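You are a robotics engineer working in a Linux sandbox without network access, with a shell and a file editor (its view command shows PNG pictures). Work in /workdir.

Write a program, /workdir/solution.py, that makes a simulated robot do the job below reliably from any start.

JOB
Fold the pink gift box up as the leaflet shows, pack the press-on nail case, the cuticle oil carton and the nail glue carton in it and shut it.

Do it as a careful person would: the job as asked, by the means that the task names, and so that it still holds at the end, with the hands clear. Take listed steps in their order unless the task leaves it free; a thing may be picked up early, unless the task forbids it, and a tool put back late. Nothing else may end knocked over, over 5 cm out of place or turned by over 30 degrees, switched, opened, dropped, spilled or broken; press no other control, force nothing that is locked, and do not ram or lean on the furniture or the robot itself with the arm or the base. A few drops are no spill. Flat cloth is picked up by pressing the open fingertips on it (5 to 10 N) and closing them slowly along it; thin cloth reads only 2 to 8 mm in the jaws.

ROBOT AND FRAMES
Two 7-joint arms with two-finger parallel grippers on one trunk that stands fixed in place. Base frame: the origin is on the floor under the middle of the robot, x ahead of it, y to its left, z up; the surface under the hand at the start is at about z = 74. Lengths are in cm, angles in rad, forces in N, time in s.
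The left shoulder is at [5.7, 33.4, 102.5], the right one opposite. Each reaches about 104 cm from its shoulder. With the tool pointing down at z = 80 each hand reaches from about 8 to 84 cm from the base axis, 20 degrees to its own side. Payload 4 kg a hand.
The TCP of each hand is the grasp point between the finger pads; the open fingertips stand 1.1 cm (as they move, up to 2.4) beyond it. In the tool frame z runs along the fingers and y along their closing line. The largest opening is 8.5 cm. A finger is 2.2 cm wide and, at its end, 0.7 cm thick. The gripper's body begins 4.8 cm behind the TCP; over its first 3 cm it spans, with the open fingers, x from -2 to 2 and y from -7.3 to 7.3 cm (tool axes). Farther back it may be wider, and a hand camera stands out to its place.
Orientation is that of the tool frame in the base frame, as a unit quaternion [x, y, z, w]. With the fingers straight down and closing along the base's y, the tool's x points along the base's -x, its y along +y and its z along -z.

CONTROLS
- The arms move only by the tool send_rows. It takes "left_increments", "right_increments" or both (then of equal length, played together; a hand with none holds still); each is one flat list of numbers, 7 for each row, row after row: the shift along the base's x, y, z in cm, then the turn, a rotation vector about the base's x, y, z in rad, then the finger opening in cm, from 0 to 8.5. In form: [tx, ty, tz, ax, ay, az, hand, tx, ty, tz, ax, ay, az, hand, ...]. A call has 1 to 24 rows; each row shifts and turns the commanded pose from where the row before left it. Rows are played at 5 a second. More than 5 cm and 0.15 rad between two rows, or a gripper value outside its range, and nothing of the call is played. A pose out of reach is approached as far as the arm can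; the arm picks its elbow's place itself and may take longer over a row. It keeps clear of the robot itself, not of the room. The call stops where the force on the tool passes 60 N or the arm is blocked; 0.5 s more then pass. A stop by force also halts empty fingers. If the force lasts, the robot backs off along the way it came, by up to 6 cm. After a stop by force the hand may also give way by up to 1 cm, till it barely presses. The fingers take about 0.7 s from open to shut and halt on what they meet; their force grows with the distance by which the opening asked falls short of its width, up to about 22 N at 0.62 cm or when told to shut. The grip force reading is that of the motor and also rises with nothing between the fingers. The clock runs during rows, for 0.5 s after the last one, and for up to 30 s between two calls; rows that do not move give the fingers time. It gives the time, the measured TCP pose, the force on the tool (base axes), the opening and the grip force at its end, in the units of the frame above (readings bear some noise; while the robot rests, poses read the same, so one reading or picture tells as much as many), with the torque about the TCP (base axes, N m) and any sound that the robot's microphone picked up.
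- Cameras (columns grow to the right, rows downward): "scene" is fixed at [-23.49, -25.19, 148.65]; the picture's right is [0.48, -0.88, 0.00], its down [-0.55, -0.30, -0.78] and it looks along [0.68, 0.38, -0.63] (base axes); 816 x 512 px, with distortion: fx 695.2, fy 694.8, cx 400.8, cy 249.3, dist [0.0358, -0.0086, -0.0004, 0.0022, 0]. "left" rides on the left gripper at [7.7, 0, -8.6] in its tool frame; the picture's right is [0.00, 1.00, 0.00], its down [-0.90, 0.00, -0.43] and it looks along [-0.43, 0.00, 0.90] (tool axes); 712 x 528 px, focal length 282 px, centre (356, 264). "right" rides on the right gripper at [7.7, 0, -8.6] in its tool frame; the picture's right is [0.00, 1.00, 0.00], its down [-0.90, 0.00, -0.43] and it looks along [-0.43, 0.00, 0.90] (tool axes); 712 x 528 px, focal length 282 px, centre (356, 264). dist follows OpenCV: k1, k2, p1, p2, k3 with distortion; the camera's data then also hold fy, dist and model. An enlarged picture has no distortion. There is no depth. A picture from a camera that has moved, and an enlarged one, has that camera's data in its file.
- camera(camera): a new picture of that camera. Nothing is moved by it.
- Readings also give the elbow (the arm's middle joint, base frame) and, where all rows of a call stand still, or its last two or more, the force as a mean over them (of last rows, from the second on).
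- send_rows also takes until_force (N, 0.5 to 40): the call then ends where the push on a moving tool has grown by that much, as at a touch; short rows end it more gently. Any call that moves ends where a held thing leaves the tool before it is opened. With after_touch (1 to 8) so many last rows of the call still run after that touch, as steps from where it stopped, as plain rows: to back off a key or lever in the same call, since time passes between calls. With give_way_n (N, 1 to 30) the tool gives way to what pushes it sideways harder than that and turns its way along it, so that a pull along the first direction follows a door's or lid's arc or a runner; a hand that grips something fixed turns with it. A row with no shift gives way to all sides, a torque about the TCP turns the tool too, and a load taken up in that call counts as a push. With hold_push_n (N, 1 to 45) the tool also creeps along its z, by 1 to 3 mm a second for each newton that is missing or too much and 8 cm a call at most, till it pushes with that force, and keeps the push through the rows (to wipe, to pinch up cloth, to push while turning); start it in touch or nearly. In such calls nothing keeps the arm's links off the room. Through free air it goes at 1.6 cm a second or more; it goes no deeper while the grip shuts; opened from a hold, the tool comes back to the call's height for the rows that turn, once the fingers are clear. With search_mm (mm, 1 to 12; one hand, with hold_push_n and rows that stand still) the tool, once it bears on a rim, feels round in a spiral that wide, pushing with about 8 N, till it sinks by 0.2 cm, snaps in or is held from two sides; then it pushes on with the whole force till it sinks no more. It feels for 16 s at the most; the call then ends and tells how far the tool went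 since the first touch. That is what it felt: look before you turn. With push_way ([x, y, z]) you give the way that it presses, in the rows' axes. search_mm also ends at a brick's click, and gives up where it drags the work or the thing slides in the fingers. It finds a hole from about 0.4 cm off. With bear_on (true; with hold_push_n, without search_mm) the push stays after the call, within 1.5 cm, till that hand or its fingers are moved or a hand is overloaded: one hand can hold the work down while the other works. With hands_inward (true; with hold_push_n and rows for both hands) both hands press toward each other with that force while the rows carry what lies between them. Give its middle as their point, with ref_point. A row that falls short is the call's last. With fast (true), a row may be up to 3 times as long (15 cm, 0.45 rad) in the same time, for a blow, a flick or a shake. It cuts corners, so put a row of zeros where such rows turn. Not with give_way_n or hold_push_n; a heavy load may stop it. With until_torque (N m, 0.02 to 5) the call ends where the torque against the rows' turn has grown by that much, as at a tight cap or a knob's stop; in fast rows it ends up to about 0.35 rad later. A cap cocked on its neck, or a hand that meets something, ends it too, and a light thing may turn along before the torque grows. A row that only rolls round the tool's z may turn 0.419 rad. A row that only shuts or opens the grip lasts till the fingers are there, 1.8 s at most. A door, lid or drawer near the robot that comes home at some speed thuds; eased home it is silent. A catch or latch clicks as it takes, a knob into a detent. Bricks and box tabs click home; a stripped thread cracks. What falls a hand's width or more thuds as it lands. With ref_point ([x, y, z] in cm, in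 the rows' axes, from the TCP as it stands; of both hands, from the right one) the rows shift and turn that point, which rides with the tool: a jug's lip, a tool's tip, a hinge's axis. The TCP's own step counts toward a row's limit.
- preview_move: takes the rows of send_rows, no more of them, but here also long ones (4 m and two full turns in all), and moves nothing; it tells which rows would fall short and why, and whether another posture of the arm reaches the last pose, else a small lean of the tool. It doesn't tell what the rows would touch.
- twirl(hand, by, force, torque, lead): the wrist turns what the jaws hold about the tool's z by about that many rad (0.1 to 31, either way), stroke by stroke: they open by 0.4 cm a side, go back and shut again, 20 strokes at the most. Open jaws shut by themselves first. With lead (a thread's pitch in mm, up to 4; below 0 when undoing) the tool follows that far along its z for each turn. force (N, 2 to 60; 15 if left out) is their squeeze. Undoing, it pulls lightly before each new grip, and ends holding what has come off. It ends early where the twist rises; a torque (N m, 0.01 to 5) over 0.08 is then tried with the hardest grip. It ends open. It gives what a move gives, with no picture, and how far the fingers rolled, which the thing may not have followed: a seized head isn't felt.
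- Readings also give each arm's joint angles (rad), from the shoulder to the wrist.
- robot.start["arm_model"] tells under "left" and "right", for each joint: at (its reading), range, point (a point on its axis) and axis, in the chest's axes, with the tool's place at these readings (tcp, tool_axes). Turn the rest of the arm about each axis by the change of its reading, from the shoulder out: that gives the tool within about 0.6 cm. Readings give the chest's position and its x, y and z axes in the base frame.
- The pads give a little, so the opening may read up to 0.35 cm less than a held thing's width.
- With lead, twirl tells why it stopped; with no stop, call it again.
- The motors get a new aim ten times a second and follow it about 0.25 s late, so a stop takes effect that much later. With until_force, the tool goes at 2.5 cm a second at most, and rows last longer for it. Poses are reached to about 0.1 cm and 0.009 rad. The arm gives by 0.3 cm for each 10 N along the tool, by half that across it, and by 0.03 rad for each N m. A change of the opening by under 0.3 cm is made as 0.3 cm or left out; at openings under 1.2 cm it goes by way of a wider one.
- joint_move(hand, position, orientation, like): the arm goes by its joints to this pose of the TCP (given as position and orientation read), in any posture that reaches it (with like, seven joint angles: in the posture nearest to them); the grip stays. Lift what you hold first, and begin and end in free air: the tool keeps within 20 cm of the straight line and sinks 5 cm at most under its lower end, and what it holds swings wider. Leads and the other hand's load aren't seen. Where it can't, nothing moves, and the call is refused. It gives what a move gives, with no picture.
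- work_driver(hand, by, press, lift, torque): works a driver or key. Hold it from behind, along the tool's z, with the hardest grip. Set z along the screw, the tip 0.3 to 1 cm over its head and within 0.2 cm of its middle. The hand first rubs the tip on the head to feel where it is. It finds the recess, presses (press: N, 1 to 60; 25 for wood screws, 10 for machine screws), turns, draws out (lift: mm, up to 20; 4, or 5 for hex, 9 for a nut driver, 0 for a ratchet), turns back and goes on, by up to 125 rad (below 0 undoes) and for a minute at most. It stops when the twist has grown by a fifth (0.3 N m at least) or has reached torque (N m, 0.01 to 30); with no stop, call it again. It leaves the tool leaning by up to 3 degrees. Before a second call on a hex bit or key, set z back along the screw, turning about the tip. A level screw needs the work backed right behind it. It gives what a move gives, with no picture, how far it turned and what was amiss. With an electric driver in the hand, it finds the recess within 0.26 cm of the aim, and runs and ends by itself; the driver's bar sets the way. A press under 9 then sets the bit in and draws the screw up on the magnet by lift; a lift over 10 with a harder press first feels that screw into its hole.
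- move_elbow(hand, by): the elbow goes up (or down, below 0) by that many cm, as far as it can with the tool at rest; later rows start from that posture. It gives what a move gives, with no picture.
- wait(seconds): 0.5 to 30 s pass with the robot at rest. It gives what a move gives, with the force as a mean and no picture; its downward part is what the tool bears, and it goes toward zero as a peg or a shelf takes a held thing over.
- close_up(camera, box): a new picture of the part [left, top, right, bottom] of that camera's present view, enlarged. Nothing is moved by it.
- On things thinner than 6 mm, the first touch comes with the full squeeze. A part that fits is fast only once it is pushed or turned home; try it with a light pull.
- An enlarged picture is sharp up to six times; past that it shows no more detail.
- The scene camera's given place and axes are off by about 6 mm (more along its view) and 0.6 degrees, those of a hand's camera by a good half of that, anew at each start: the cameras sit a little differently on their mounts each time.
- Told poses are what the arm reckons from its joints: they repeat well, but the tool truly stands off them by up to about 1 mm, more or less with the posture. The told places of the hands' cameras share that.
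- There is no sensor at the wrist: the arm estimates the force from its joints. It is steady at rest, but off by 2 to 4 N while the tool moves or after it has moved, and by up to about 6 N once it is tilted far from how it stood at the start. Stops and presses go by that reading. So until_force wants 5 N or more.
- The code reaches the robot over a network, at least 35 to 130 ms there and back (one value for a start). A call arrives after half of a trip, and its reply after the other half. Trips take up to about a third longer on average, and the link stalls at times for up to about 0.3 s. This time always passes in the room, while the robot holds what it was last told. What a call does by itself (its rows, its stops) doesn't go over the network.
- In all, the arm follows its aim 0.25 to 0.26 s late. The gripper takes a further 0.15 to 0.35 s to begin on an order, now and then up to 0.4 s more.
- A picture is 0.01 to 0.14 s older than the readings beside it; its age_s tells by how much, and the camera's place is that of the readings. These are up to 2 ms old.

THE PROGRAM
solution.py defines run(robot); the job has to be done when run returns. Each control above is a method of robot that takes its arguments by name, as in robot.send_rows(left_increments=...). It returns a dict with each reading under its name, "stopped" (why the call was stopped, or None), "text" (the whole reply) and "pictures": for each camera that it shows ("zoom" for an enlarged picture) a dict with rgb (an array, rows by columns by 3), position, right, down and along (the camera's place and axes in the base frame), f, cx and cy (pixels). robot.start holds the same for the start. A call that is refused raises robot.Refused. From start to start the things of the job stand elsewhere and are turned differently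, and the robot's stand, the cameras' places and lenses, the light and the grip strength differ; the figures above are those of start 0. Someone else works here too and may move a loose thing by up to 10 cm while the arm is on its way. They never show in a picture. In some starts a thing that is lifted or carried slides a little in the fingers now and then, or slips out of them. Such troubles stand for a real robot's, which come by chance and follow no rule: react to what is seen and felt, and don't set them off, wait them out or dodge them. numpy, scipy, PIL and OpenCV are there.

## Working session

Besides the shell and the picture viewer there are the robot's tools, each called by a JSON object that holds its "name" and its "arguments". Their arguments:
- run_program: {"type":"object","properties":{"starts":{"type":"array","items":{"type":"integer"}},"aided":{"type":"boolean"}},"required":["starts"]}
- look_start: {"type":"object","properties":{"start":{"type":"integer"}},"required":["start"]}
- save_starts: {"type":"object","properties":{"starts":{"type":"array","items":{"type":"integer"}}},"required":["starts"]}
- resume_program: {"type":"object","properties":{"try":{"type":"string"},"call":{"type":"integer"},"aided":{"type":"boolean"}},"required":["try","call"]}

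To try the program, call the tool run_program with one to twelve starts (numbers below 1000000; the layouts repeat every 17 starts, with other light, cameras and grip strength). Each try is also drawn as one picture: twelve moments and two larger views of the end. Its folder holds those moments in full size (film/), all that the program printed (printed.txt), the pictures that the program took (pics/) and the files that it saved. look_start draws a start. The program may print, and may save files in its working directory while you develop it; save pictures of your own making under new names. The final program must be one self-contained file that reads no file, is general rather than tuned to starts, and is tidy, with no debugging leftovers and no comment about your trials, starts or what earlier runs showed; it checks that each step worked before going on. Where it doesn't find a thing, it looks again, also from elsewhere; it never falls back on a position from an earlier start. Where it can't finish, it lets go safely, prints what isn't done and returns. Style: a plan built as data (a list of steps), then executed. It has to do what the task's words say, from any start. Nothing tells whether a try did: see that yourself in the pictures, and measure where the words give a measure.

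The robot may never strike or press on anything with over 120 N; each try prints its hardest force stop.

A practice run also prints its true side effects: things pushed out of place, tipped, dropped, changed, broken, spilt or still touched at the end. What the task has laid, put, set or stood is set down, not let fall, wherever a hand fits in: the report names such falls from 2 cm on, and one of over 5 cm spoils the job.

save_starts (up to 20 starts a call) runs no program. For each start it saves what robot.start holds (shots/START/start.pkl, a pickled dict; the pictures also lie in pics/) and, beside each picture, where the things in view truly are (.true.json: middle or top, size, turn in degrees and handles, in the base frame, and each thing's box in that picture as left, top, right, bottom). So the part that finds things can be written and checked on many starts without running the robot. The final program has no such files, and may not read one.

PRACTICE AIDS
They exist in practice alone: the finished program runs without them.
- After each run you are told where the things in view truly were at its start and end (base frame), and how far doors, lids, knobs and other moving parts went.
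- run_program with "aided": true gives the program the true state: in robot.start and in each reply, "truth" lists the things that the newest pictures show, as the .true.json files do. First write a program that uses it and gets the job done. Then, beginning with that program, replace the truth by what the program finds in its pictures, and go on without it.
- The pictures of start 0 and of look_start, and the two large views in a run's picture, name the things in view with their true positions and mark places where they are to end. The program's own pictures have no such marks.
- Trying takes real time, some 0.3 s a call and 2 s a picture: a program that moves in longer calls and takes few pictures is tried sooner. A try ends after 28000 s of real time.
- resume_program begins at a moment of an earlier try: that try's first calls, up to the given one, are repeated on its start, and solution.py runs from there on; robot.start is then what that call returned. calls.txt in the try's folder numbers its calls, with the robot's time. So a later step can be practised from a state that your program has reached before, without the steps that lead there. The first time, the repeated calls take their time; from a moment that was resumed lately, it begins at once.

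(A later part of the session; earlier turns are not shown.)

```bash
cd /workdir; cat proto.py
```

```text
from dev import *
HAND={1:'right',-1:'left'}
def az(s,a): return a if s>0 else 180-a
def O(s,cam,lean=0,toward=0): return ori(az(s,cam),lean,az(s,toward))
def M(s,p): return [s*p[0],p[1],p[2]]
def sync(g,h): g.cmd[h]=g.meas(h)
def wait(g,t): g.last=g.r.wait(seconds=t); g.n+=1; g.note(g.last)
def hold(g,s,p,lean=25,press=1.1):
    "hand s presses the floor at p (true box coords)"
    h=HAND[s]; H=O(s,0,lean,0)
    g.go(**{h:g.W([p[0],p[1],7],H)}); g.go(**{h:g.W([p[0],p[1],1.3],H)})
    g.touch(h,[0,0,-2]); g.shift(h,[0,0,-press])
def unhold(g,s,up=8):
    h=HAND[s]; g.shift(h,[0,0,up],step=1.5); sync(g,h)
def home(g):
    for s in (1,-1):
        station(g,HAND[s],g.W(M(s,[13,0,14]),O(s,0,10,0)),sw=-0.4 if s>0 else -0.1)
    g.go(left=g.cmd['left'][:2]+(0,),right=g.cmd['right'][:2]+(0,),still=3)
def side(g,s,top=163):
    h=HAND[s]; R=O(s,0); off=(-1.1,0,0)
    P=lambda p,R=R:g.W(M(s,p),R,0,off)
    go=lambda poses,**k:g.path(**{h:poses},**k)
    go([P([13.3,0,7]),P([13.3,0,1])]); g.touch(h,[0,0,-2]); z0=g.tip(h,off=off)[2]
    hold(g,-s,[0,0])
    L=3.6
    go([P([13.3,0,z0-0.1])],step=0.5); go([P([8.15+L,0,z0-0.1])],step=0.3,still=1); g.log('push',h)
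    go([P([8.15+L*cd(a),0,z0+L*sd(a)]) for a in range(4,41,4)]+[P([8.15+(L+0.2)*cd(a),0,z0+(L+0.2)*sd(a)]) for a in range(45,76,5)]); g.log('a70',h)
    R2=O(s,0,15,0)
    at=lambda a,r=3.2:P([8.15+r*cd(a)+0.15*sd(a),0,0.15+r*sd(a)-0.15*cd(a)],R2)
    go([P([11.2,0,3.3]),P([13.2,0,2.6]),P([13.2,0,0.6],R2),at(12,3.3)]+[at(a) for a in np.linspace(25,top,13)],still=2); wait(g,3); g.log('over',h)
    go([at(a) for a in np.linspace(top,60,6)]+[P([12,0,8],R2)]); g.log('side done',h); sync(g,h)
def ear(g,s,e,top=158):
    "e=-1 front, +1 back"
    h=HAND[s]; lean=12; R=O(s,0,lean,0); zt=1.6
    def at(a,r=3.3,gap=0):
        u=np.array([-sd(a),e*cd(a)]); n=np.array([cd(a),e*sd(a)])
        hinge=np.array([8.15+0.1,e*5.8])
        sup=max(1.1*abs(n[0])+1.27*abs(n[1])-n[0]*(z-zt)*math.tan(math.radians(lean)) for z in (zt+0.7,4.3))
        c=hinge+r*u+n*(0.15+sup+gap)
        return g.W(M(s,[c[0],c[1],zt]),R)
    go=lambda poses,**k:g.path(**{h:poses},**k)
    up=lambda P,d=6:(P[0]+[0,0,d],P[1],P[2])
    go([up(at(-40,gap=1)),at(-40,gap=1)]+[at(a) for a in np.linspace(-40,top,18)],still=2); wait(g,3); g.log('ear over',h)
    go([at(a) for a in np.linspace(top,70,6)]+[at(65,gap=1),up(at(65,gap=1))]); g.log('ear done',h); sync(g,h)
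def fpt(al,be,r,t=0.15):
    d=lambda a:np.array([-cd(a),sd(a)])
    return np.array([-6.15,0.15])+4.31*d(al)+0.69*d(al+be/2)+r*d(al+be)+t*np.array([-sd(al+be),-cd(al+be)])
def hold2(g,s,p,R,press=1.2):
    h=HAND[s]
    g.go(**{h:g.W([p[0],p[1],9],R)}); g.go(**{h:g.W([p[0],p[1],1.3],R)})
    g.touch(h,[0,0,-2]); g.shift(h,[0,0,-press])
def gp(g):
    from clear import gap
    return f"gap {gap(g.meas('left')+(g.grip['left'],),g.meas('right')+(g.grip['right'],)):.1f}"
def curl(g,s=1):
    h=HAND[s]; R=O(s,90); off=(1.1,0,0); X=2.0
    P=lambda y,z,R=R,X=X:g.W(M(s,[X,y,z]),R,0,off)
    go=lambda poses,**k:g.path(**{h:poses},**k)
    go([P(-16.4,8),P(-16.4,1)]); g.touch(h,[0,0,-2]); z0=g.tip(h,off=off)[2]
    hold2(g,-s,[-2*s,0],O(-s,90,25,70)); g.log('held '+gp(g),HAND[-s]); hy=g.tip(HAND[-s])[1]
    L=3.6
    go([P(-16.4,z0-0.1)],step=0.5); go([P(-11.15-L,z0-0.1)],step=0.3,still=1); g.log('push',h)
    go([P(-11.15-L*cd(a),z0+L*sd(a)) for a in range(4,41,4)]); g.log('a40',h)
    go([P(y,z) for y,z in ((-13.3,2.85),(-12.6,3.25),(-12,3.55),(-11.2,3.8))],step=0.4); g.log('in',h)
    sh=g.tip(HAND[-s])[1]-hy; print('holder shift',sh)
    R2=O(s,90,20,-90)
    go([P(*(fpt(al,70,2.6)+[sh,0]),R2) for al in (15,30,45,60,75,87)],step=0.6); wait(g,2); g.log('wall '+gp(g),h)
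    go([P(*(fpt(al,be,2.6)+[sh,0]),R2) for al,be in ((70,65),(45,50))]+[P(-14,8,R2)]); g.log('rel '+gp(g),h); sync(g,h)
def rebox(g,cam='scene'):
    g.pic(cam); g.setbox()
def roll(g,s=1,X=4.5):
    h=HAND[s]; o=HAND[-s]
    go=lambda poses,**k:g.path(**{h:poses},**k)
    def lg(t,h=h): g.log(f'{t} w{g.last[h+"_grip_width"]} f{g.last[h+"_grip_force"]} {gp(g)}',h)
    def P(y,z,w,lean):   # y,z: inner tip edge of the rear finger
        R=Rot.from_euler('x',lean,degrees=True).as_matrix()@O(s,0,5,0)
        return g.W(np.array([s*X,y,z])-w/2*np.array([0,cd(lean),sd(lean)]),R,w)
    def A(al,be,w,lean,r=3.4):
        y,z=fpt(al,be,r); return P(y-0.5*min(1,max(0,(200-al-be)/50)),z,w,lean)
    go([P(-14,9,6,20),P(-14,5.5,6,20)],still=2)
    go([A(*a) for a in ((30,40,6,20),(45,50,6,20),(60,55,6,20),(75,65,6,25),(88,75,6,25),(90,90,5.5,25),(90,105,4.8,20))],step=0.6); lg('over')
    for be,lean in ((120,14),(135,6),(147,0),(158,0)):
        y,z=fpt(90,be,3.3); go([P(y,z,(y+6.3)/cd(lean),lean)],step=0.6,still=1); lg(f'{be}')
    go([P(-4.7,1.5,1.6,0)],still=2); lg('pinch')
    R2=O(-s,0,12,0); Q=lambda y,z,w:g.W([-s*4.3,y,z],R2,w)
    unhold(g,-s,7); g.go(**{o:g.W([-s*8,-2,10],R2,6)}); g.path(**{o:[Q(-4.7,7,6),Q(-4.7,0.75,6)]}); lg('other',o)
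    g.path(**{o:[Q(-4.6,0.75,3.8),Q(-5.1,0.75,2.4)]},still=2); lg('near',o)
    g.path(**{o:[Q(-5.8,0.75,0)],h:[P(-5.8,1.5,0,0)]},still=5); lg('both',o); lg('both')
    print([l for l in g.last['text'].split('\n') if ':' not in l or 'sound' in l])
    go([P(-4.3,1.5,3,0)],still=2); g.shift(h,[0,0,5.5]); sync(g,h); R=O(s,0,5,0)
    go([g.W([s*X,-5.75,7,],R,0),g.W([s*X,-5.75,5.6],R,0)],still=3); g.touch(h,[0,0,-2]); lg('top'); sync(g,o)
    g.shift(o,[0,0,0],g=1.25,still=2); lg('loose',o); g.shift(h,[0,0,-1.4],still=3); lg('pressed')
    print([l for l in g.last['text'].split('\n') if ':' not in l or 'sound' in l])
    g.shift(o,[0,0,0],g=0,still=3); lg('tight',o); wait(g,2)
    g.shift(o,[0,0,0],g=3,still=3); g.shift(o,[0,0,8]); sync(g,o); lg('off',o); unhold(g,s,5)
def nudge(g,s):
    h=HAND[s]; R=O(s,0,12,0); P=lambda x,z:g.W([s*x,0,z],R,0,(-1.1,0,0))
    g.path(**{h:[P(10.5,8),P(10.5,2.8),P(7.9,2.8)]},step=1.5); wait(g,2); g.log('nudge',h)
    g.path(**{h:[P(10,2.8),P(10.5,8)]}); g.log('nudged',h)
def RX(a): return Rot.from_euler('x',a,degrees=True).as_matrix()
def apart(g,y=0,z=14): g.go(left=g.W([-13,y,z],O(-1,0,10,0)),right=g.W([13,y,z],O(1,0,10,0)))
def tilt(g,s=1,top=92,pre=0.3):
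    h=HAND[s]; go=lambda poses,**k:g.path(**{h:poses},**k)
    def at(th,d):
        R=RX(10-20*th/90)@O(s,90); zc=3.0; L=12.45-d
        return g.W([s*1.0,6.15-L*cd(th)+zc*sd(th),0.15+L*sd(th)+zc*cd(th)],R,0,(1.1,0,0))
    up=lambda P,d=6:(P[0]+[0,0,d],P[1],P[2])
    go([up(at(0,-1)),at(0,-1),at(0,pre)])
    for a in (15,30,50,70,85,top):
        go([at(t,pre) for t in np.linspace(getattr(g,'th',0),a,4)[1:]],step=1.2); g.th=a; g.pic('scene'); g.log(f'tilt {a} '+gp(g),h)
    wait(g,3)
    go([at(t,pre) for t in np.linspace(top,50,8)]+[at(45,-2),up(at(45,-2),3)],step=1.5); g.pic('scene'); g.log('tilted',h); sync(g,h)
def crease(g,s,hinge,out,length,R,R2,top=170,holder=None):
    "fold a flat panel; out: horizontal outward direction; tool x face -1.1"
    h=HAND[s]; off=(-1.1,0,0); hinge=np.array([*hinge,0.]); out=np.array([*out,0.])
    P=lambda r,z,R=R:g.W(hinge+r*out+[0,0,z],R,0,off)
    go=lambda poses,**k:g.path(**{h:poses},**k)
    go([P(length+0.9,7),P(length+0.9,1)]); g.touch(h,[0,0,-2]); z0=g.tip(h,off=off)[2]
    if holder: holder()
    L=length-0.65
    go([P(length+0.9,z0-0.1)],step=0.5); go([P(L,z0-0.1)],step=0.3,still=1); g.log('push '+gp(g),h)
    go([P(L*cd(a),z0+L*sd(a)) for a in range(4,41,4)]+[P((L+0.2)*cd(a),z0+(L+0.2)*sd(a)) for a in range(45,76,5)]); g.log('a70',h)
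    r=length-0.9
    at=lambda a,r=r:P(r*cd(a)+0.15*sd(a),0.15+r*sd(a)-0.15*cd(a),R2)
    go([P(length*0.72,length*0.77),P(length+0.8,length*0.6),P(length+0.8,0.6,R2),at(14,r+0.1)]+[at(a) for a in np.linspace(25,top,13)],still=2); wait(g,3); g.pic('scene'); g.log('over '+gp(g),h)
    go([at(a) for a in np.linspace(top,60,6)]+[P(length,8,R2)]); g.pic('scene'); g.log('done',h); sync(g,h)
def lidframe(g):
    g.pic('scene')
    t=g.T['pink gift box back wall']; b=g.T['pink gift box']; g.yaw=b['yaw']; g.B=rz(g.yaw)
    g.c=np.array(t['pivot'])-g.B@[0,6.15,0]; g.c[2]=74
def wing(g,s,top=170,holder=None):
    crease(g,s,(s*7.7,17.3),(s,0),3.5,O(s,0),O(s,0,15,0),top,holder)
def flap(g,s,top=180,holder=None,X=2):
    crease(g,s,(s*X,21.72),(0,1),3.48,O(s,90),O(s,90,15,90),top,holder)
def repress(g,h,press=1.2): sync(g,h); g.shift(h,[0,0,-press])
def crease(g,s,hinge,out,length,R,R2,top=170,holder=None):
    h=HAND[s]; off=(-1.1,0,0); hinge=np.array([*hinge,0.]); out=np.array([*out,0.])
    P=lambda r,z,R=R:g.W(hinge+r*out+[0,0,z],R,0,off)
    go=lambda poses,**k:g.path(**{h:poses},**k)
    go([P(length+0.9,7),P(length+0.9,1)]); g.touch(h,[0,0,-2]); z0=g.tip(h,off=off)[2]
    holder()
    L=length-0.65; r=length-1.0
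    go([P(length+0.9,z0-0.1)],step=0.5); go([P(L,z0-0.1)],step=0.3,still=1); g.log('push '+gp(g),h)
    go([P(L*cd(a),z0+L*sd(a)) for a in range(4,49,4)]+[P(0.15,r+0.15)],step=0.4); g.pic('scene'); g.log('a90',h)
    at=lambda a:P(r*cd(a)+0.15*sd(a),0.15+r*sd(a)-0.15*cd(a))
    go([at(a) for a in np.linspace(100,top,8)],still=2); wait(g,3); g.pic('scene'); g.log('over '+gp(g),h)
    go([at(a) for a in np.linspace(top,75,6)]+[P(1.5,8)]); g.pic('scene'); g.log('done',h); sync(g,h)
def bear(g,h,n=22):
    g.send({h:[[0]*6+[0]]*5},hold_push_n=n,bear_on=True); sync(g,h); g.log('bear',h)
def hold3(g,s,p,R):
    h=HAND[s]
    g.path(**{h:[g.W([p[0],p[1],9],R),g.W([p[0],p[1],0.8],R)]}); bear(g,h)
def crease(g,s,hinge,out,length,R,R2,top=170,holder=None):
    h=HAND[s]; o=HAND[-s]; off=(-1.1,0,0); hinge=np.array([*hinge,0.]); out=np.array([*out,0.])
    P=lambda r,z,R=R:g.W(hinge+r*out+[0,0,z],R,0,off)
    go=lambda poses,**k:g.path(**{h:poses},**k)
    holder()
    go([P(length+0.9,7),P(length+0.9,1)]); g.touch(h,[0,0,-2]); z0=g.tip(h,off=off)[2]; g.log('table',h,o)
    r=length-1.0
    go([P(length+0.9,z0+0.04)],step=0.5,still=1); g.log('up',h); go([P(length-1.5,z0+0.04)],step=0.2,until_force=6); g.log('edge',h,o)
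    L=(g.tip(h,off=off)-hinge)@out-0.55; print('L',L)
    go([P(L,z0+0.04)],step=0.3,still=1); g.log('push '+gp(g),h,o)
    go([P(L*cd(a),z0+L*sd(a)) for a in range(4,49,4)]+[P(0.15,r+0.15)],step=0.4); g.pic('scene'); g.log('a90',h)
    at=lambda a:P(r*cd(a)+0.15*sd(a),0.15+r*sd(a)-0.15*cd(a))
    go([at(a) for a in np.linspace(100,top,8)],still=2); wait(g,3); g.pic('scene'); g.log('over '+gp(g),h,o)
    go([at(a) for a in np.linspace(top,75,6)]+[P(1.5,8)]); g.pic('scene'); g.log('done',h); sync(g,h)
def crease(g,s,hinge,out,length,R,R2,top=170,holder=None):
    h=HAND[s]; o=HAND[-s]; off=(-1.1,0,0); hinge=np.array([*hinge,0.]); out=np.array([*out,0.])
    P=lambda r,z,R=R:g.W(hinge+r*out+[0,0,z],R,0,off)
    go=lambda poses,**k:g.path(**{h:poses},**k)
    holder()
    go([P(length+0.9,7),P(length+0.9,1)]); g.touch(h,[0,0,-2]); z0=g.tip(h,off=off)[2]
    r=length-1.0
    go([P(length-1.5,z0+0.03)],step=0.2,until_force=6)
    L=(g.tip(h,off=off)-hinge)@out; print('L %.2f'%L)
    go([P(L-0.8,z0+0.02)],step=0.3,still=1); g.log('push '+gp(g),h)
    A=lambda a:P((L*cd(a)-np.interp(a,[0,20,50],[0.8,1.1,0.5])),z0+L*sd(a)*np.interp(a,[0,50],[1,0.85]))
    go([A(a) for a in range(3,22,3)]); g.pic('scene'); g.log('a21',h)
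    go([A(a) for a in range(25,51,5)]); g.pic('scene'); g.log('a50',h)
    go([P(0.15,r+0.15)],step=0.4); g.pic('scene'); g.log('a90',h)
    at=lambda a:P(r*cd(a)+0.15*sd(a),0.15+r*sd(a)-0.15*cd(a))
    go([at(a) for a in np.linspace(100,top,8)],still=2); wait(g,3); g.pic('scene'); g.log('over '+gp(g),h,o)
    go([at(a) for a in np.linspace(top,75,6)]+[P(1.5,8)]); g.pic('scene'); g.log('done',h); sync(g,h)
def tipback(g,s=1,th=44):
    h=HAND[s]; go=lambda poses,**k:g.path(**{h:poses},**k)
    def at(t,w,up=0):
        R=RX(-(t-22))@O(s,90); p=np.array([0,6.15,0.15])+RX(-t)@np.array([s*8.15,-5.6,1.9])
        return g.W(p-up*R[:,2],R,w)
    go([at(th,4,7),at(th,4)]); g.log('round '+gp(g),h); go([at(th,0)],still=4); g.log('gripped',h)
    unhold(g,-s,7); g.go(**{HAND[-s]:g.W([-s*13,17,18],O(-s,0,10,0))})
    go([at(t,0) for t in np.linspace(th,0,8)]); g.pic('scene'); g.log('back',h)
    go([at(0,3)],still=3); go([at(0,3,8)]); g.pic('scene'); g.log('off',h)
def lidpt(b,l,d,t=0.15):
    return np.array([6.15,0.15])+4.29*np.array([cd(b),sd(b)])+d*np.array([cd(b+l),sd(b+l)])+t*np.array([sd(b+l),-cd(b+l)])
def close(g,s=-1,b0=44):
    h=HAND[s]; o=HAND[-s]; go=lambda poses,**k:g.path(**{h:poses},**k)
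    H=O(-s,0,25,-40)
    g.path(**{o:[g.W([-s*5,-6.1,10],H),g.W([-s*5,-6.1,5.3],H)]}); bear(g,o,12)
    def P(y,z,lean=0): return g.W([s*1.5,y,z],RX(-lean)@O(s,90),0,(-1.1,0,0))
    def lg(t): g.pic('scene'); g.log(t+' '+gp(g),h)
    def C(b,l,d=11.28): y,z=lidpt(b,l,d); return P(y+0.05,z-2.0)
    y,z=lidpt(b0-5,0,11.28)
    go([P(y+1,z+8),P(y+1,z-2)])
    for b,l in ((60,10),(75,12),(88,14)): go([C(b,l)],step=1); lg(f'{b},{l}')
    for b,l in ((90,30),(90,45),(88,60),(85,72),(85,79),(87,82),(90,85),(90,88),(90,90)):
        go([P(*lidpt(b,l,9.2),8)],step=1); lg(f'{b},{l}')
    g.shift(h,[0,0,-0.5],still=2); lg('press'); wait(g,3); g.zoom([0,0,2],10)
    g.shift(h,[0,0,2],step=0.4); lg('up'); g.shift(h,[0,0,6]); unhold(g,-s); apart(g,0,16); wait(g,3); lg('end'); g.zoom([0,0,2],10)
def flappt(b,l,f,r): return lidpt(b,l,11.28,0)+r*np.array([cd(b+l+f),sd(b+l+f)])+0.15*np.array([sd(b+l+f),-cd(b+l+f)])
def close(g,s=-1,b0=44):
    h=HAND[s]; o=HAND[-s]; go=lambda poses,**k:g.path(**{h:poses},**k); go2=lambda poses,**k:g.path(**{o:poses},**k)
    H=O(-s,90,15,-80)
    Q=lambda y,z,R=H:g.W([-s*1.5,y,z],R,0,(1.1,0,0))
    go2([Q(-4.9,10),Q(-4.9,5.4)]); bear(g,o,20)
    def P(y,z,lean=0): return g.W([s*1.0,y,z],O(s,90,lean,45),0,(-1.1,0,0))
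    def lg(t,h=h): g.pic('scene'); g.log(t+' '+gp(g),h)
    def C(b,l,d=11.28): y,z=lidpt(b,l,d); return P(y+0.05,z-1.0)
    y,z=lidpt(b0-5,0,11.28)
    go([P(y+1,z+8),P(y+1,z-1)])
    go([C(60,10),C(75,12),C(88,14)],step=1); lg('88,14')
    go([P(*lidpt(90,20,7),8),P(*lidpt(90,24,3.8),15)],step=1); lg('slid')
    go([P(*lidpt(90,l,3.8),15) for l in (35,45)],step=0.5); lg('45')
    sync(g,o); go2([Q(-5,6),Q(-9,7)]); lg('holder off')
    go([P(*lidpt(90,l,3.8),15) for l in (55,66)],step=0.5); lg('66')
    R=O(-s,90,10,-60)
    y,z=flappt(90,66,50,2.4); go2([Q(y-1,z+0.8,R)])
    for l,f in ((66,60),(66,75),(66,90),(66,104)):
        go2([Q(*flappt(90,l,f,2.4),R)],step=0.3); lg(f'flap {f}',o)
    for l in (71,76):
        g.path(**{o:[Q(*flappt(90,l,104,2.4),R)],h:[P(*lidpt(90,l,3.8),15)]},step=0.3); lg(f'down {l}',o)
    g.zoom([0,-3,4],8)
    go2([Q(-6.5,5.3,R)],step=0.5); lg('B off',o)
    R=O(-s,90,5,-60); go2([Q(-7,9,R),Q(-2.5,9,R),Q(-2.5,6.5,R)]); lg('B on lid',o)
    go([P(5,14,15)]); g.go(**{h:g.W([s*13,4,18],O(s,45,10,0))}); lg('A off')
    for z in (5.6,5.0,4.6,4.3,4.0): go2([Q(-2.5,z,R)],step=0.3); lg(f'z {z}',o)
    wait(g,3); go2([Q(-2.5,7,R)],step=0.5); lg('up',o); apart(g,0,16); lg('apart'); wait(g,10); lg('10s');  wait(g,30); lg('40s'); g.zoom([0,0,2],10)
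def bear(g,h,n=25):
    g.send({h:[[0]*6+[0]]*5},hold_push_n=n,bear_on=True,push_way=[0,0,-1]); sync(g,h); g.log('bear',h)
def crease(g,s,hinge,out,length,R,R2,top=170,holder=None,push=13):
    h=HAND[s]; o=HAND[-s]; off=(-1.1,0,0); hinge=np.array([*hinge,0.]); out=np.array([*out,0.])
    P=lambda r,z,R=R:g.W(hinge+r*out+[0,0,z],R,0,off)
    go=lambda poses,**k:g.path(**{h:poses},**k)
    rz_=lambda:((g.tip(h,off=off)-hinge)@out,g.tip(h,off=off)[2])
    def lg(t): g.pic('scene'); g.log(t+' r%.2f z%.2f '%rz_()+gp(g),h,o)
    holder()
    go([P(length+0.9,7),P(length+0.9,1)]); g.touch(h,[0,0,-2]); z0=g.tip(h,off=off)[2]
    r=length-1.0
    go([P(length-1.5,z0+0.03)],step=0.2,until_force=6); L=rz_()[0]; lg('edge')
    way=[float(x) for x in -g.B@out]
    n=9; g.send({h:[[0]*7]*4+[[0,0,0.55*L/n,0,0,0,0]]*n},hold_push_n=push,push_way=way); lg('lift'); sync(g,h)
    go([P(rz_()[0]-0.7,rz_()[1])]+[P((L-0.7)*cd(a),0.15+(L-0.7)*sd(a)) for a in (50,60,70,80)]+[P(0.15,r+0.15)],step=0.4); lg('a90')
    at=lambda a:P(r*cd(a)+0.15*sd(a),0.15+r*sd(a)-0.15*cd(a))
    go([at(a) for a in np.linspace(95,top,2+int((top-95)/12))],still=2); wait(g,3); lg('over')
    go([at(a) for a in np.linspace(top,75,6)]+[P(2.5,8)]); lg('done'); sync(g,h)
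def crease(g,s,hinge,out,length,R,R2,top=170,holder=None):
    h=HAND[s]; o=HAND[-s]; off=(-1.1,0,0); hinge=np.array([*hinge,0.]); out=np.array([*out,0.])
    P=lambda r,z,R=R:g.W(hinge+r*out+[0,0,z],R,0,off)
    go=lambda poses,**k:g.path(**{h:poses},**k)
    rz_=lambda:((g.tip(h,off=off)-hinge)@out,g.tip(h,off=off)[2])
    def lg(t): g.pic('scene'); g.log(t+' r%.2f z%.2f '%rz_()+gp(g),h)
    holder()
    r=length-1.0
    for attempt in range(4):
        go([P(length+0.9,3 if attempt else 7),P(length+0.9,1)]); g.touch(h,[0,0,-2]); z0=g.tip(h,off=off)[2]
        go([P(length-1.5,z0+0.02)],step=0.2,until_force=6); L=rz_()[0]; F0=g.F(h)
        A=lambda a:P((L*cd(a)-np.interp(a,[0,20,50],[0.9,1.1,0.7])),z0+L*sd(a)*np.interp(a,[0,50],[1,0.85]))
        go([P(L-0.45,z0),A(0),A(0)]+[A(a) for a in range(4,49,4)]); lg('a48')
        if (g.F(h)-F0)@out>4: break
    go([P(0.15,r+0.15)],step=0.4); lg('a90')
    at=lambda a:P(r*cd(a)+0.15*sd(a),0.15+r*sd(a)-0.15*cd(a))
    go([at(a) for a in np.linspace(95,top,2+int((top-95)/12))],still=2); wait(g,3); lg('over')
    go([at(a) for a in np.linspace(top,75,6)]+[P(2.5,8)]); lg('done'); sync(g,h)
def close(g,s=-1,b0=44):
    h=HAND[s]; o=HAND[-s]; go=lambda poses,**k:g.path(**{h:poses},**k); go2=lambda poses,**k:g.path(**{o:poses},**k)
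    H=RX(25)@O(-s,90)
    Q=lambda y,z,R=H:g.W([-s*0.5,y,z],R,0,(1.1,0,0))
    go2([Q(-5.4,10),Q(-5.4,5.6)]); bear(g,o,25)
    def P(y,z,lean=0): return g.W([s*0.5,y,z],RX(-lean)@O(s,90),0,(-1.1,0,0))
    def lg(t,h=h): g.pic('scene'); g.log(t+' '+gp(g),h)
    def C(b,l,d=11.28): y,z=lidpt(b,l,d); return P(y+0.05,z-1.0)
    y,z=lidpt(b0-5,0,11.28)
    go([P(y+1,z+8),P(y+1,z-1)])
    go([C(60,10),C(75,12),C(88,14)],step=1); lg('88,14')
    go([P(*lidpt(90,22,7),10),P(*lidpt(90,30,3.5),20),P(*lidpt(90,40,1.8),27)],step=1); lg('slid')
    go([P(*lidpt(90,l,1.7,0.0),27) for l in (50,58)],step=0.5); lg('58')
    bear(g,h,18); lg('flat')
    sync(g,o); go2([Q(-5.8,5.5),Q(-9,6.5)]); lg('holder off')
    R=RX(8)@O(-s,90)
    y,z=flappt(90,63,50,2.4); go2([Q(y-1,z+0.8,R)])
    for l,f in ((63,65),(63,85),(63,104),(70,104),(76,104)):
        go2([Q(*flappt(90,l,f,2.4),R)],step=0.3); lg(f'flap {l} {f}',o)
    g.zoom([0,-3,4],8)
    go([P(*lidpt(90,80,1.7,-0.4),10)]); lg('A 10')
    go2([Q(-6.5,5.3,R)],step=0.5); lg('B off',o)
    R=RX(5)@O(-s,90); go([P(4,7,10)],step=0.5); lg('A up'); go([P(5,14,15)]); g.go(**{h:g.W([s*13,4,18],O(s,45,10,0))}); lg('A off')
    go2([Q(-7,9,R),Q(-2.5,9,R),Q(-2.5,6.5,R)]); lg('B on lid',o)
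    for z in (5.6,5.0,4.6,4.3): go2([Q(-2.5,z,R)],step=0.3); lg(f'z {z}',o)
    wait(g,3); go2([Q(-2.5,7,R)],step=0.5); lg('up',o); apart(g,0,16); lg('apart'); wait(g,10); lg('10s');  wait(g,30); lg('40s'); g.zoom([0,0,2],10)
```

```bash
cd /workdir; cat aided_tray.py solution.py boxm.py clear.py lay.py topview.py geo.py rect.py sheet.py last.sh t1.py; ls runs | tail -5; ls shots/0 shots/0/pics; cat shots/0/pics/*scene.true.json | head -c 5000
```

```text
from sys import path; path.insert(0,'/workdir')
from proto import *
def run(robot):
    g=Rig(robot)
    def apart(): g.go(left=g.W([-13,0,14],O(-1,0,10,0)),right=g.W([13,0,14],O(1,0,10,0)))
    home(g); g.pic('scene')
    side(g,-1); unhold(g,1); apart(); g.pic('scene')
    side(g,1)
    ear(g,1,-1); ear(g,1,1); nudge(g,1); unhold(g,-1); apart()
    hold(g,1,[1,0]); ear(g,-1,-1); ear(g,-1,1); nudge(g,-1); unhold(g,1); apart(); rebox(g); g.log('ears')
    curl(g); g.setbox(); roll(g); apart(); g.zoom([0,0,2]); g.log('tray')
from sys import path; path.insert(0,'/workdir')
from proto import *
def run(robot):
    g=Rig(robot); g.grip={'left':0,'right':0}; g.ang()
    close(g)
import numpy as np
from scipy.spatial.transform import Rotation as Rot
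def sym(h): return h+[(-x,y) for x,y in h[::-1]]
PAN={'floor':(None,None,None,sym([(8.15,-6.15),(8.15,6.15)])),
 'fw':('floor',(0,-6.15),(0,-1),sym([(8.2,-10.46),(8.2,-6.15)])),
 'wt':('fw',(0,-10.46),(0,-1),sym([(7.75,-11.15),(7.75,-10.46)])),
 'iw':('wt',(0,-11.15),(0,-1),sym([(7.55,-15.4),(7.75,-11.15)])),
 'bw':('floor',(0,6.15),(0,1),sym([(8.2,6.15),(8.2,10.44)])),
 'lid':('bw',(0,10.44),(0,1),sym([(7.7,10.44),(7.7,21.72)])),
 'flap':('lid',(0,21.72),(0,1),sym([(7.5,21.72),(6,25.2)]))}
for s,n in ((1,'R'),(-1,'L')):
    m=lambda P:[(s*x,y) for x,y in P]
    PAN[n+'s']=('floor',(s*8.15,0),(s,0),m([(8.15,-5.8),(12.42,-5.8),(12.42,5.8),(8.15,5.8)]))
    PAN[n+'fe']=(n+'s',(0,-5.8),(0,-1),m([(8.45,-5.8),(8.45,-11.3),(11.3,-11.3),(12.3,-9.3),(12.3,-5.8)]))
    PAN[n+'be']=(n+'s',(0,5.8),(0,1),m([(8.45,5.8),(12.3,5.8),(12.3,8.7),(11.3,10.7),(8.45,10.7)]))
    PAN[n+'w']=('lid',(s*7.7,0),(s,0),m([(7.7,10.9),(9.3,11.6),(10.6,13),(11.2,14.9),(11.2,19.8),(7.7,21.3)]))
def xf(name,A):
    par,p,d,_=PAN[name]
    if par is None: return np.eye(3),np.zeros(3)
    R0,t0=xf(par,A); p=np.array([*p,0.15]); R=Rot.from_rotvec(np.radians(A.get(name,0))*np.array([d[1],-d[0],0.])).as_matrix()
    return R0@R,R0@(p-R@p)+t0
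def cloud(A,names=None,step=0.5):
    out=[]
    for n in names or PAN:
        P=np.array(PAN[n][3]); c=P.mean(0); E=np.vstack([np.linspace(a,b,2+int(np.linalg.norm(a-b)/step)) for a,b in zip(P,np.roll(P,-1,0))])
        E=np.vstack([c+(E-c)*k for k in (1,0.75,0.5,0.25)]); R,t=xf(n,A)
        out.append(np.c_[E,np.full(len(E),0.15)]@R.T+t)
    return np.vstack(out)
TRAY=dict(Ls=90,Rs=90,Lfe=90,Rfe=90,Lbe=86,Rbe=86,fw=90,wt=90,iw=90)
import numpy as np, itertools
from dev import reach
def boxes(w):
    "tool-frame boxes (x0,x1,y0,y1,z0,z1), z from the TCP"
    t=reach(w); B=[]
    for s in (1,-1):
        def add(hx,y0,y1,z0,z1): B.append((-hx,hx,*sorted((s*y0,s*y1)),z0,z1))
        add(1.1,w/2,w/2+0.55,t-0.7,t); add(1.1,w/2,w/2+1.27,t-3.75,t-0.7)
        k=6.3+1.5*w/8.5; a=w/2+3.0
        add(1.35,w/2,a,t-5.2,t-3.75); add(1.5,w/2*0.6,(a+k)/2+0.5,(t-5.2-5.2)/2,t-5.2); add(1.9,0,k,-7.2,min(-4.8,(t-10.4)/2))
    B+=[(-1.9,1.9,-4.6,4.6,-10.1,-4.8),(-3.7,3.7,-2.6,2.6,-30,-10.1),(-2.6,2.6,-3.7,3.7,-30,-10.1),(-5.4,-3.1,-1.7,1.7,-11.9,-8.3),(6.4,9.8,-1.5,1.5,-11.5,-8.3),(3.4,7.9,-4.5,4.5,-16.5,-13.9)]
    return np.array(B)
def pts(w):
    return np.vstack([np.array(list(itertools.product(*[np.linspace(b[2*i],b[2*i+1],2+int((b[2*i+1]-b[2*i])/1.2)) for i in range(3)]))) for b in boxes(w)])
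def dist(P,pose):
    p,R,w=pose; Q=(P-p)@R; B=boxes(w)
    d=np.maximum(B[None,:,0::2]-Q[:,None],Q[:,None]-B[None,:,1::2])
    return (np.linalg.norm(np.maximum(d,0),axis=2)+np.minimum(d.max(2),0)).min()
def gap(a,b):
    return min(dist(pts(a[2])@a[1].T+a[0],b),dist(pts(b[2])@b[1].T+b[0],a))
import json,numpy as np,cv2,math,sys
half=np.array([(0,-15.4),(7.55,-15.4),(7.75,-10.46),(8.3,-10.46),(8.45,-11.3),(11.3,-11.3),(12.3,-9.3),(12.42,-5.8),(12.42,5.8),(12.3,8.7),(11.3,10.7),(7.7,10.7),(9.3,11.6),(11.2,14.9),(11.2,19.8),(7.7,21.3),(7.5,21.72),(6,25.2),(0,25.2)])
out=np.vstack([half,half[::-1]*[-1,1]])
S=3.6;W,H=400,290
im=np.full((H*5,W*4,3),255,np.uint8)
for s in range(17):
    T={}
    for c in ('scene','left','right'):
        for t in json.load(open(f'shots/{s}/pics/000_{c}.true.json'))['things']: T[t['name']]=t
    o=np.array([(s%4)*W+W/2+20,(s//4)*H+H+30])
    px=lambda P:(o+np.c_[-P[:,1],-P[:,0]]*S).astype(np.int32)
    def poly(t,pts,col):
        a=math.radians(t['yaw']);R=np.array([[math.cos(a),-math.sin(a)],[math.sin(a),math.cos(a)]])
        cv2.polylines(im,[px(pts@R.T+t['centre'][:2])],True,col,1,cv2.LINE_AA)
    for n,t in T.items():
        if n=='pink gift box': poly(t,out,(160,60,230)); poly(t,np.array([(-8.15,-6.15),(8.15,-6.15),(8.15,6.15),(-8.15,6.15)]),(160,60,230)); b=t
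        elif 'size' in t and 'centre' in t: poly(t,np.array([(-1,-1),(1,-1),(1,1),(-1,1)])*np.array(t['size'][:2])/2,(0,0,0))
    cv2.line(im,*map(tuple,px(np.array([[20,0],[80,0.]]))),(200,200,200))
    cv2.line(im,*map(tuple,px(np.array([[50,-45],[50,50.]]))),(200,200,200))
    cv2.putText(im,f"{s}: {b['centre'][:2]} {b['yaw']}",((s%4)*W+5,(s//4)*H+H-8),0,0.5,(0,0,0))
    cv2.rectangle(im,((s%4)*W,(s//4)*H),((s%4+1)*W,(s//4+1)*H),(0,0,0))
cv2.imwrite('pics/s.png',im)
import pickle,numpy as np,cv2
def proj(P,X):
    d=X-P['position']; z=d@P['along']; x=(d@P['right'])/z; y=(d@P['down'])/z
    if 'dist' in P:
        k1,k2,p1,p2,k3=P['dist']; r=x*x+y*y; s=1+k1*r+k2*r*r+k3*r**3
        bad=r>1.2
        x,y=x*s+2*p1*x*y+p2*(r+2*x*x), y*s+p1*(r+2*y*y)+2*p2*x*y
        z=np.where(bad,-1,z)
    return P['cx']+P['f']*x-0.5, P['cy']+P.get('fy',P['f'])*y-0.5, z
if __name__=='__main__':
  S=2.8
  xs=np.arange(105,0,-1/S); ys=np.arange(90,-70,-1/S)
  X=np.stack([*np.meshgrid(xs,ys,indexing='ij'),np.full((len(xs),len(ys)),74.)],-1)
  tiles=[]
  for i in range(17):
    s=pickle.load(open(f'shots/{i}/start.pkl','rb'))
    out=np.zeros(X.shape,np.uint8)
    for c in ('left','right','scene'):
        P=s['pictures'][c]; u,v,z=proj(P,X); h,w=P['rgb'].shape[:2]
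        ok=(z>0)&(u>0)&(v>0)&(u<w-1)&(v<(h-1 if c=='scene' else 310))
        im=cv2.remap(P['rgb'],u.astype(np.float32),v.astype(np.float32),cv2.INTER_LINEAR)
        out[ok]=im[ok]
    for c in ('left','right'):
        P=s['pictures'][c]; u,v,z=proj(P,X); h,w=P['rgb'].shape[:2]
        ok=(z>0)&(u>0)&(v>0)&(u<w-1)&(v<310)
        im=cv2.remap(P['rgb'],u.astype(np.float32),v.astype(np.float32),cv2.INTER_LINEAR)
        out[ok]=(im[ok]//2+out[ok]//2)
    for x in range(20,101,20): cv2.line(out,(0,int((105-x)*S)),(999,int((105-x)*S)),(0,0,255),1)
    for y in range(-60,81,20): cv2.line(out,(int((90-y)*S),0),(int((90-y)*S),999),(255,0,0) if y==0 else (0,0,255),1)
    cv2.putText(out,str(i),(5,25),0,0.9,(255,255,0),2)
    tiles.append(out)
  tiles+= [tiles[0]*0]*3
  cv2.imwrite('pics/top.png',np.vstack([np.hstack(tiles[k:k+4]) for k in range(0,20,4)])[...,::-1])
import json,pickle,numpy as np,collections
acc=collections.defaultdict(lambda: collections.defaultdict(list))
for i in range(17):
    d={}
    for c in ['scene','left','right']:
        for t in json.load(open(f'shots/{i}/pics/000_{c}.true.json'))['things']: d[t['name']]=t
    b=d['pink gift box']; 
    a=np.radians(b['yaw']); R=np.array([[np.cos(a),-np.sin(a),0],[np.sin(a),np.cos(a),0],[0,0,1]])
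    c=np.array(b['centre']); c[2]=74
    for n,t in d.items():
        if n.startswith('pink'):
            for k in ('centre','pivot','top'):
                if k in t: acc[n][k].append(R.T@(np.array(t[k])-c))
            if 'axis' in t: acc[n]['axis'].append(R.T@np.array(t['axis']))
            if 'handles' in t: acc[n]['handles'].append(R.T@(np.array(t['handles'][0])-c))
    if 'gift box leaflet' in d: print(i,d['gift box leaflet'])
    print(i,[n for n in d if not n.startswith('pink')])
np.set_printoptions(precision=2,suppress=True)
for n in sorted(acc):
    print(n,{k:(np.mean(v,0),len(v)) for k,v in acc[n].items()})
import json,numpy as np,cv2
from dev import *
c=np.array([42.5,17.4,74]);B=rz(-95)
S=40
outs=[]
for n,yr in (('004',(-17,-3)),('006',(-8,6)),('009',(2,14)),('011',(10,26))):
    J=json.load(open(f'runs/003_start3/pics/{n}_zoom.json')); im=cv2.imread(f'runs/003_start3/pics/{n}_zoom.png')
    hsv=im.astype(float); m=((hsv[...,2]-hsv[...,1])/(hsv[...,2]+hsv[...,1]+1))
    m=cv2.GaussianBlur(m,(0,0),0.7)>0.055
    cs,_=cv2.findContours(m.astype(np.uint8),cv2.RETR_LIST,cv2.CHAIN_APPROX_NONE)
    print(n)
    for k in cs:
        if len(k)<100: continue
        a=cv2.approxPolyDP(k,1.5,True)[:,0,:].astype(float)+0.5
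        d=np.array(J['along'])+np.outer((a[:,0]-J['cx'])/J['f'],J['right'])+np.outer((a[:,1]-J['cy'])/J['f'],J['down'])
        P=np.array(J['position'])+d*((74.25-J['position'][2])/d[:,2])[:,None]
        Q=(P-c)@B
        print('  ',' '.join(f'({q[0]:.2f},{q[1]:.2f})' for q in Q))
import sys
from PIL import Image
def sheet(files,out,cols=2,w=None):
    ims=[Image.open(f).convert('RGB') for f in files]
    w=w or ims[0].width
    ims=[i.resize((w,int(i.height*w/i.width))) for i in ims]
    h=max(i.height for i in ims)
    W=Image.new('RGB',(w*cols,h*((len(ims)+cols-1)//cols)))
    for k,i in enumerate(ims): W.paste(i,((k%cols)*w,(k//cols)*h))
    W.save(out)
if __name__=='__main__':
    sheet(sys.argv[3:],'/workdir/pics/s.png',int(sys.argv[1]),int(sys.argv[2]) or None)
cat $(ls -d /workdir/runs/* | tail -1)/printed.txt
from proto import *; from boxm import *; import clear
def W(tip,R,w=0,off=(0,0,0)): return (np.array(tip,float)-R@(np.array([0,0,reach(w)])+off),R,w)
for name,H in (('O(1,0,25,-40) X5',W([5,-6.1,4.9],O(1,0,25,-40))),('O(1,0,30,-30) X6.5',W([6.5,-6.1,4.9],O(1,0,30,-30))),('O(1,40,25,-40) X5',W([5,-6.1,4.9],O(1,40,25,-40))),('O(1,-40,25,-40) X5',W([5,-6.1,4.9],O(1,-40,25,-40))),('O(1,90,20,-90) X0',W([0,-6.1,4.9],O(1,90,20,-90)))):
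    print(name,[(l,round(clear.dist(cloud(dict(TRAY,bw=90,lid=l,flap=58,Lw=92,Rw=92),['lid','flap','Lw','Rw']),H),1)) for l in (0,10,20,30,40,50,60)])
pt=lambda b,l,f,r:lidpt(b,l,11.28,0)+r*np.array([cd(b+l+f),sd(b+l+f)])+0.15*np.array([sd(b+l+f),-cd(b+l+f)])
for l in (55,60,65,70,72,75,80): print(l,[pt(90,l,f,3.48) for f in (58,80,100)],[pt(90,l,f,2.2) for f in (58,80,100)])
for nA,RA,offA in (('90',O(-1,90),(-1.1,0,0)),('90 lean',O(-1,90,15,30),(-1.1,0,0)),('0',O(-1,0,20,0),(0,-0.55,0))):
  for nB,RB,offB in (('90',O(1,90,10,-60),(1.1,0,0)),('0',O(1,0,20,-45),(0,-0.55,0)),('45',O(1,45,20,-45),(0,0,0))):
    A=W([-1,*lidpt(90,68,3.5)],RA,0,offA); B=W([1.5,-5.2,5.2],RB,0,offB)
    print(nA,nB,round(clear.gap(A,B),1),round(clear.dist(cloud(dict(TRAY,bw=90,lid=68,flap=100),['lid']),B),1))
039_start11
040_start11
041_start11
042_start11
043_start11
shots/0:
pics
start.pkl

shots/0/pics:
000_left.json
000_left.png
000_left.true.json
000_right.json
000_right.png
000_right.true.json
000_scene.json
000_scene.png
000_scene.true.json
{"time_s": 0.0, "things": [{"name": "pink gift box", "centre": [42.1, 19.0, 74.1], "size": [16.3, 12.3, 0.3], "yaw": -144.0, "tilt": 0, "foot_top_z": [74.0, 74.3], "box": [319, 266, 405, 346]}, {"name": "press-on nail case", "centre": [49.4, -16.4, 75.6], "size": [4.8, 8.8, 1.7], "yaw": 175.0, "tilt": 0, "foot_top_z": [74.8, 76.5], "box": [562, 323, 635, 375]}, {"name": "pink gift box inside", "top": [42.2, 18.9, 74.3], "size": [13.6, 8.6], "yaw": -144.0}, {"name": "cuticle oil carton", "centre": [41.4, -15.7, 75.8], "size": [8.4, 2.2, 2.0], "yaw": 85.0, "tilt": 0, "foot_top_z": [74.8, 76.8], "box": [543, 361, 610, 407]}, {"name": "nail glue carton", "centre": [34.6, -15.2, 75.6], "size": [7.0, 2.8, 1.7], "yaw": 85.0, "tilt": 0, "foot_top_z": [74.8,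 76.5], "box": [525, 395, 586, 443]}, {"name": "pink gift box left front ear", "centre": [45.4, 32.0, 74.1], "handles": [[43.5, 33.2, 74.1]], "moves": "turns", "axis": [0.81, 0.59, 0.0], "pivot": [47.1, 29.8, 74.1], "now": -0.0, "shut_open": [90.0, 0.0], "box": [287, 256, 320, 275]}, {"name": "pink gift box left side", "centre": [50.4, 25.1, 74.1], "moves": "turns", "axis": [0.59, -0.81, 0.0], "pivot": [48.7, 23.8, 74.1], "now": 0.0, "shut_open": [90.0, 0.0], "box": [319, 250, 391, 271]}, {"name": "order board", "centre": [42.2, -15.8, 74.4], "size": [15.0, 23.0, 0.8], "yaw": 85.0, "tilt": 0, "foot_top_z": [74.0, 74.8], "box": [491, 316, 658, 473]}, {"name": "pink gift box front wall", "centre": [37.2, 25.8, 74.1], "moves": "turns", "axis": [0.81, 0.59, 0.0], "pivot": [38.5, 24.0, 74.1], "now": -0.0, "shut_open": [90.0, 0.0], "box": [291, 271, 322, 349]}, {"name": "pink gift box wall top", "centre": [35.7, 27.8, 74.1], "moves": "turns", "axis": [0.81, 0.59, 0.0], "pivot": [35.9, 27.5, 74.1], "now": -0.0, "shut_open": [90.0, 0.0], "box": [287, 276, 292, 347]}, {"name": "pink gift box inner wall", "centre": [34.3, 29.8, 74.1], "handles": [[33.5, 30.8, 74.1]], "moves": "turns", "axis": [0.81, 0.59, 0.0], "pivot": [35.5, 28.1, 74.1], "now": -0.0, "shut_open": [90.0, 0.0], "box": [258, 276, 288, 348]}, {"name": "pink gift box left back ear", "centre": [55.2, 18.4, 74.1], "handles": [[55.6, 16.4, 74.1]], "moves": "turns", "axis": [-0.81, -0.59, 0.0], "pivot": [53.9, 20.4, 74.1], "now": 0.0, "shut_open": [90.0, 0.0], "box": [388, 249, 421, 266]}, {"name": "pink gift box lid flap", "centre": [55.8, 0.0, 74.1], "handles": [[56.4, -0.8, 74.1]], "moves": "turns", "axis": [-0.81, -0.59, 0.0], "pivot": [54.8, 1.4, 74.1], "now": 0.0, "shut_open": [90.0, 0.0], "box": [486, 262, 528, 324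]}, {"name": "pink gift box right lid wing", "centre": [44.2, 0.3, 74.1], "handles": [[43.8, -1.1, 74.1]], "moves": "turns", "axis": [-0.59, 0.81, 0.0], "pivot": [45.3, 1.4, 74.1], "now": 0.0, "shut_open": [90.0, 0.0], "box": [438, 326, 504, 348]}, {"name": "pink gift box back wall", "centre": [47.0, 12.3, 74.1], "moves": "turns", "axis": [-0.81, -0.59, 0.0], "pivot": [45.7, 14.0, 74.1], "now": -0.0, "shut_open": [90.0, 0.0], "box": [393, 264, 435, 338]}, {"name": "pink gift box lid", "centre": [51.5, 6.0, 74.1], "moves": "turns", "axis": [-0.81, -0.59, 0.0], "pivot": [48.2, 10.6, 74.1], "now": -0.0, "shut_open": [90.0, 0.0], "box": [419, 260, 508, 333]}]}
```

View /workdir/start0/pics/000_scene.png

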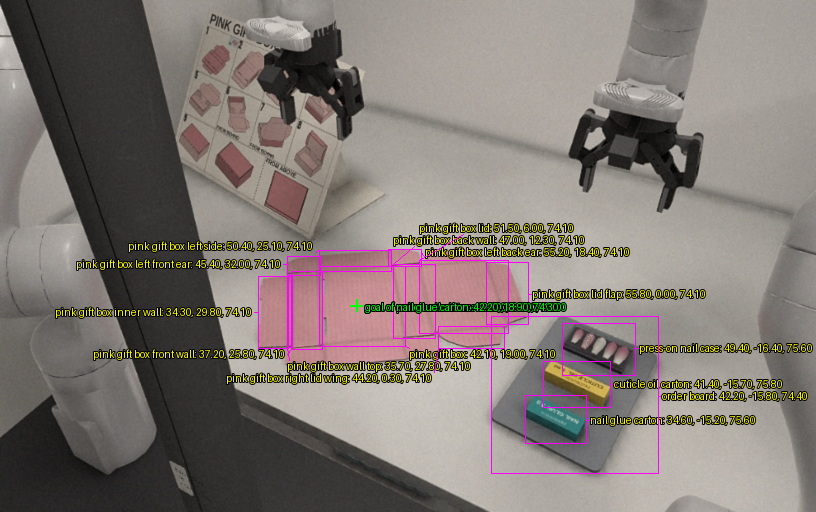

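```bash
cd /workdir; python lay.py; python - <<'E'
import json
for s in range(17):
    T={}
    for c in ('scene','left','right'):
        for t in json.load(open(f'shots/{s}/pics/000_{c}.true.json'))['things']: T[t['name']]=t
    print(s,[(n[:9],t['centre'][:2],t['yaw']) for n,t in T.items() if 'size' in t and 'centre' in t])
E
```

```text
0 [('pink gift', [42.1, 19.0], -144.0), ('press-on ', [49.4, -16.4], 175.0), ('cuticle o', [41.4, -15.7], 85.0), ('nail glue', [34.6, -15.2], 85.0), ('order boa', [42.2, -15.8], 85.0)]
1 [('pink gift', [52.4, 28.2], -127.0), ('press-on ', [52.6, -1.2], -96.0), ('cuticle o', [51.7, -9.2], 174.0), ('nail glue', [50.9, -15.9], 174.0), ('order boa', [51.8, -8.4], 174.0)]
2 [('pink gift', [41.5, 17.7], -85.0), ('press-on ', [29.7, -11.3], 25.0), ('cuticle o', [36.9, -7.9], -65.0), ('nail glue', [43.1, -4.9], -65.0), ('order boa', [36.2, -8.2], -65.0), ('gift box ', [73.0, 54.7], -99.0)]
3 [('pink gift', [42.5, 17.4], -95.0), ('press-on ', [48.3, -4.4], -107.0), ('cuticle o', [46.0, -12.1], 163.0), ('nail glue', [44.0, -18.6], 163.0), ('order boa', [46.2, -11.3], 163.0)]
4 [('pink gift', [48.6, 17.8], -75.0), ('press-on ', [42.1, -5.2], -97.0), ('cuticle o', [41.1, -13.1], 173.0), ('nail glue', [40.3, -19.9], 173.0)]
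5 [('pink gift', [39.1, 18.7], -98.0), ('press-on ', [51.3, -16.8], -176.0), ('cuticle o', [43.3, -17.3], 94.0), ('nail glue', [36.5, -17.7], 94.0), ('order boa', [44.1, -17.2], 94.0)]
6 [('pink gift', [41.2, 15.9], -95.0), ('press-on ', [39.8, -12.2], -122.0), ('cuticle o', [35.6, -19.0], 148.0), ('nail glue', [32.0, -24.8], 148.0), ('gift box ', [69.1, 48.2], -96.0), ('order boa', [36.0, -18.4], 148.0)]
7 [('pink gift', [39.7, 1.9], 45.0), ('press-on ', [42.9, -33.1], 117.0), ('cuticle o', [39.3, -26.0], 27.0), ('nail glue', [36.2, -20.0], 27.0)]
8 [('pink gift', [52.8, 23.2], -105.0), ('press-on ', [45.3, -18.6], 117.0), ('cuticle o', [41.7, -11.4], 27.0), ('nail glue', [38.7, -5.3], 27.0), ('order boa', [42.1, -12.1], 27.0)]
9 [('pink gift', [43.8, 7.9], -103.0), ('press-on ', [36.0, -16.7], -17.0), ('cuticle o', [43.7, -19.1], -107.0), ('nail glue', [50.2, -21.0], -107.0), ('order boa', [42.9, -18.8], -107.0)]
10 [('pink gift', [42.5, 5.5], -71.0), ('press-on ', [37.1, -17.9], -4.0), ('cuticle o', [45.1, -18.5], -94.0), ('nail glue', [51.9, -19.0], -94.0), ('order boa', [44.3, -18.4], -94.0)]
11 [('pink gift', [37.3, 3.8], -98.0), ('press-on ', [46.6, -30.1], 156.0), ('cuticle o', [39.3, -26.8], 66.0), ('nail glue', [33.1, -24.0], 66.0)]
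12 [('pink gift', [45.9, 14.9], -111.0), ('press-on ', [44.9, -30.3], 66.0), ('cuticle o', [48.2, -23.0], -24.0), ('nail glue', [51.0, -16.8], -24.0), ('order boa', [47.9, -23.8], -24.0)]
13 [('pink gift', [50.5, 16.4], -102.0), ('press-on ', [43.4, -4.7], -97.0), ('cuticle o', [42.4, -12.6], 173.0), ('nail glue', [41.5, -19.4], 173.0)]
14 [('pink gift', [43.3, 17.3], -96.0), ('press-on ', [44.7, -20.9], 171.0), ('cuticle o', [36.8, -19.6], 81.0), ('nail glue', [30.1, -18.6], 81.0), ('order boa', [37.6, -19.7], 81.0)]
15 [('pink gift', [44.6, 23.1], -93.0), ('press-on ', [45.9, -9.3], -129.0), ('cuticle o', [40.9, -15.5], 141.0), ('nail glue', [36.7, -20.8], 141.0), ('order boa', [41.4, -14.9], 141.0)]
16 [('pink gift', [52.1, 24.0], -118.0), ('press-on ', [60.0, -2.9], -134.0), ('cuticle o', [54.4, -8.7], 136.0), ('nail glue', [49.7, -13.6], 136.0), ('order boa', [55.0, -8.1], 136.0)]
```

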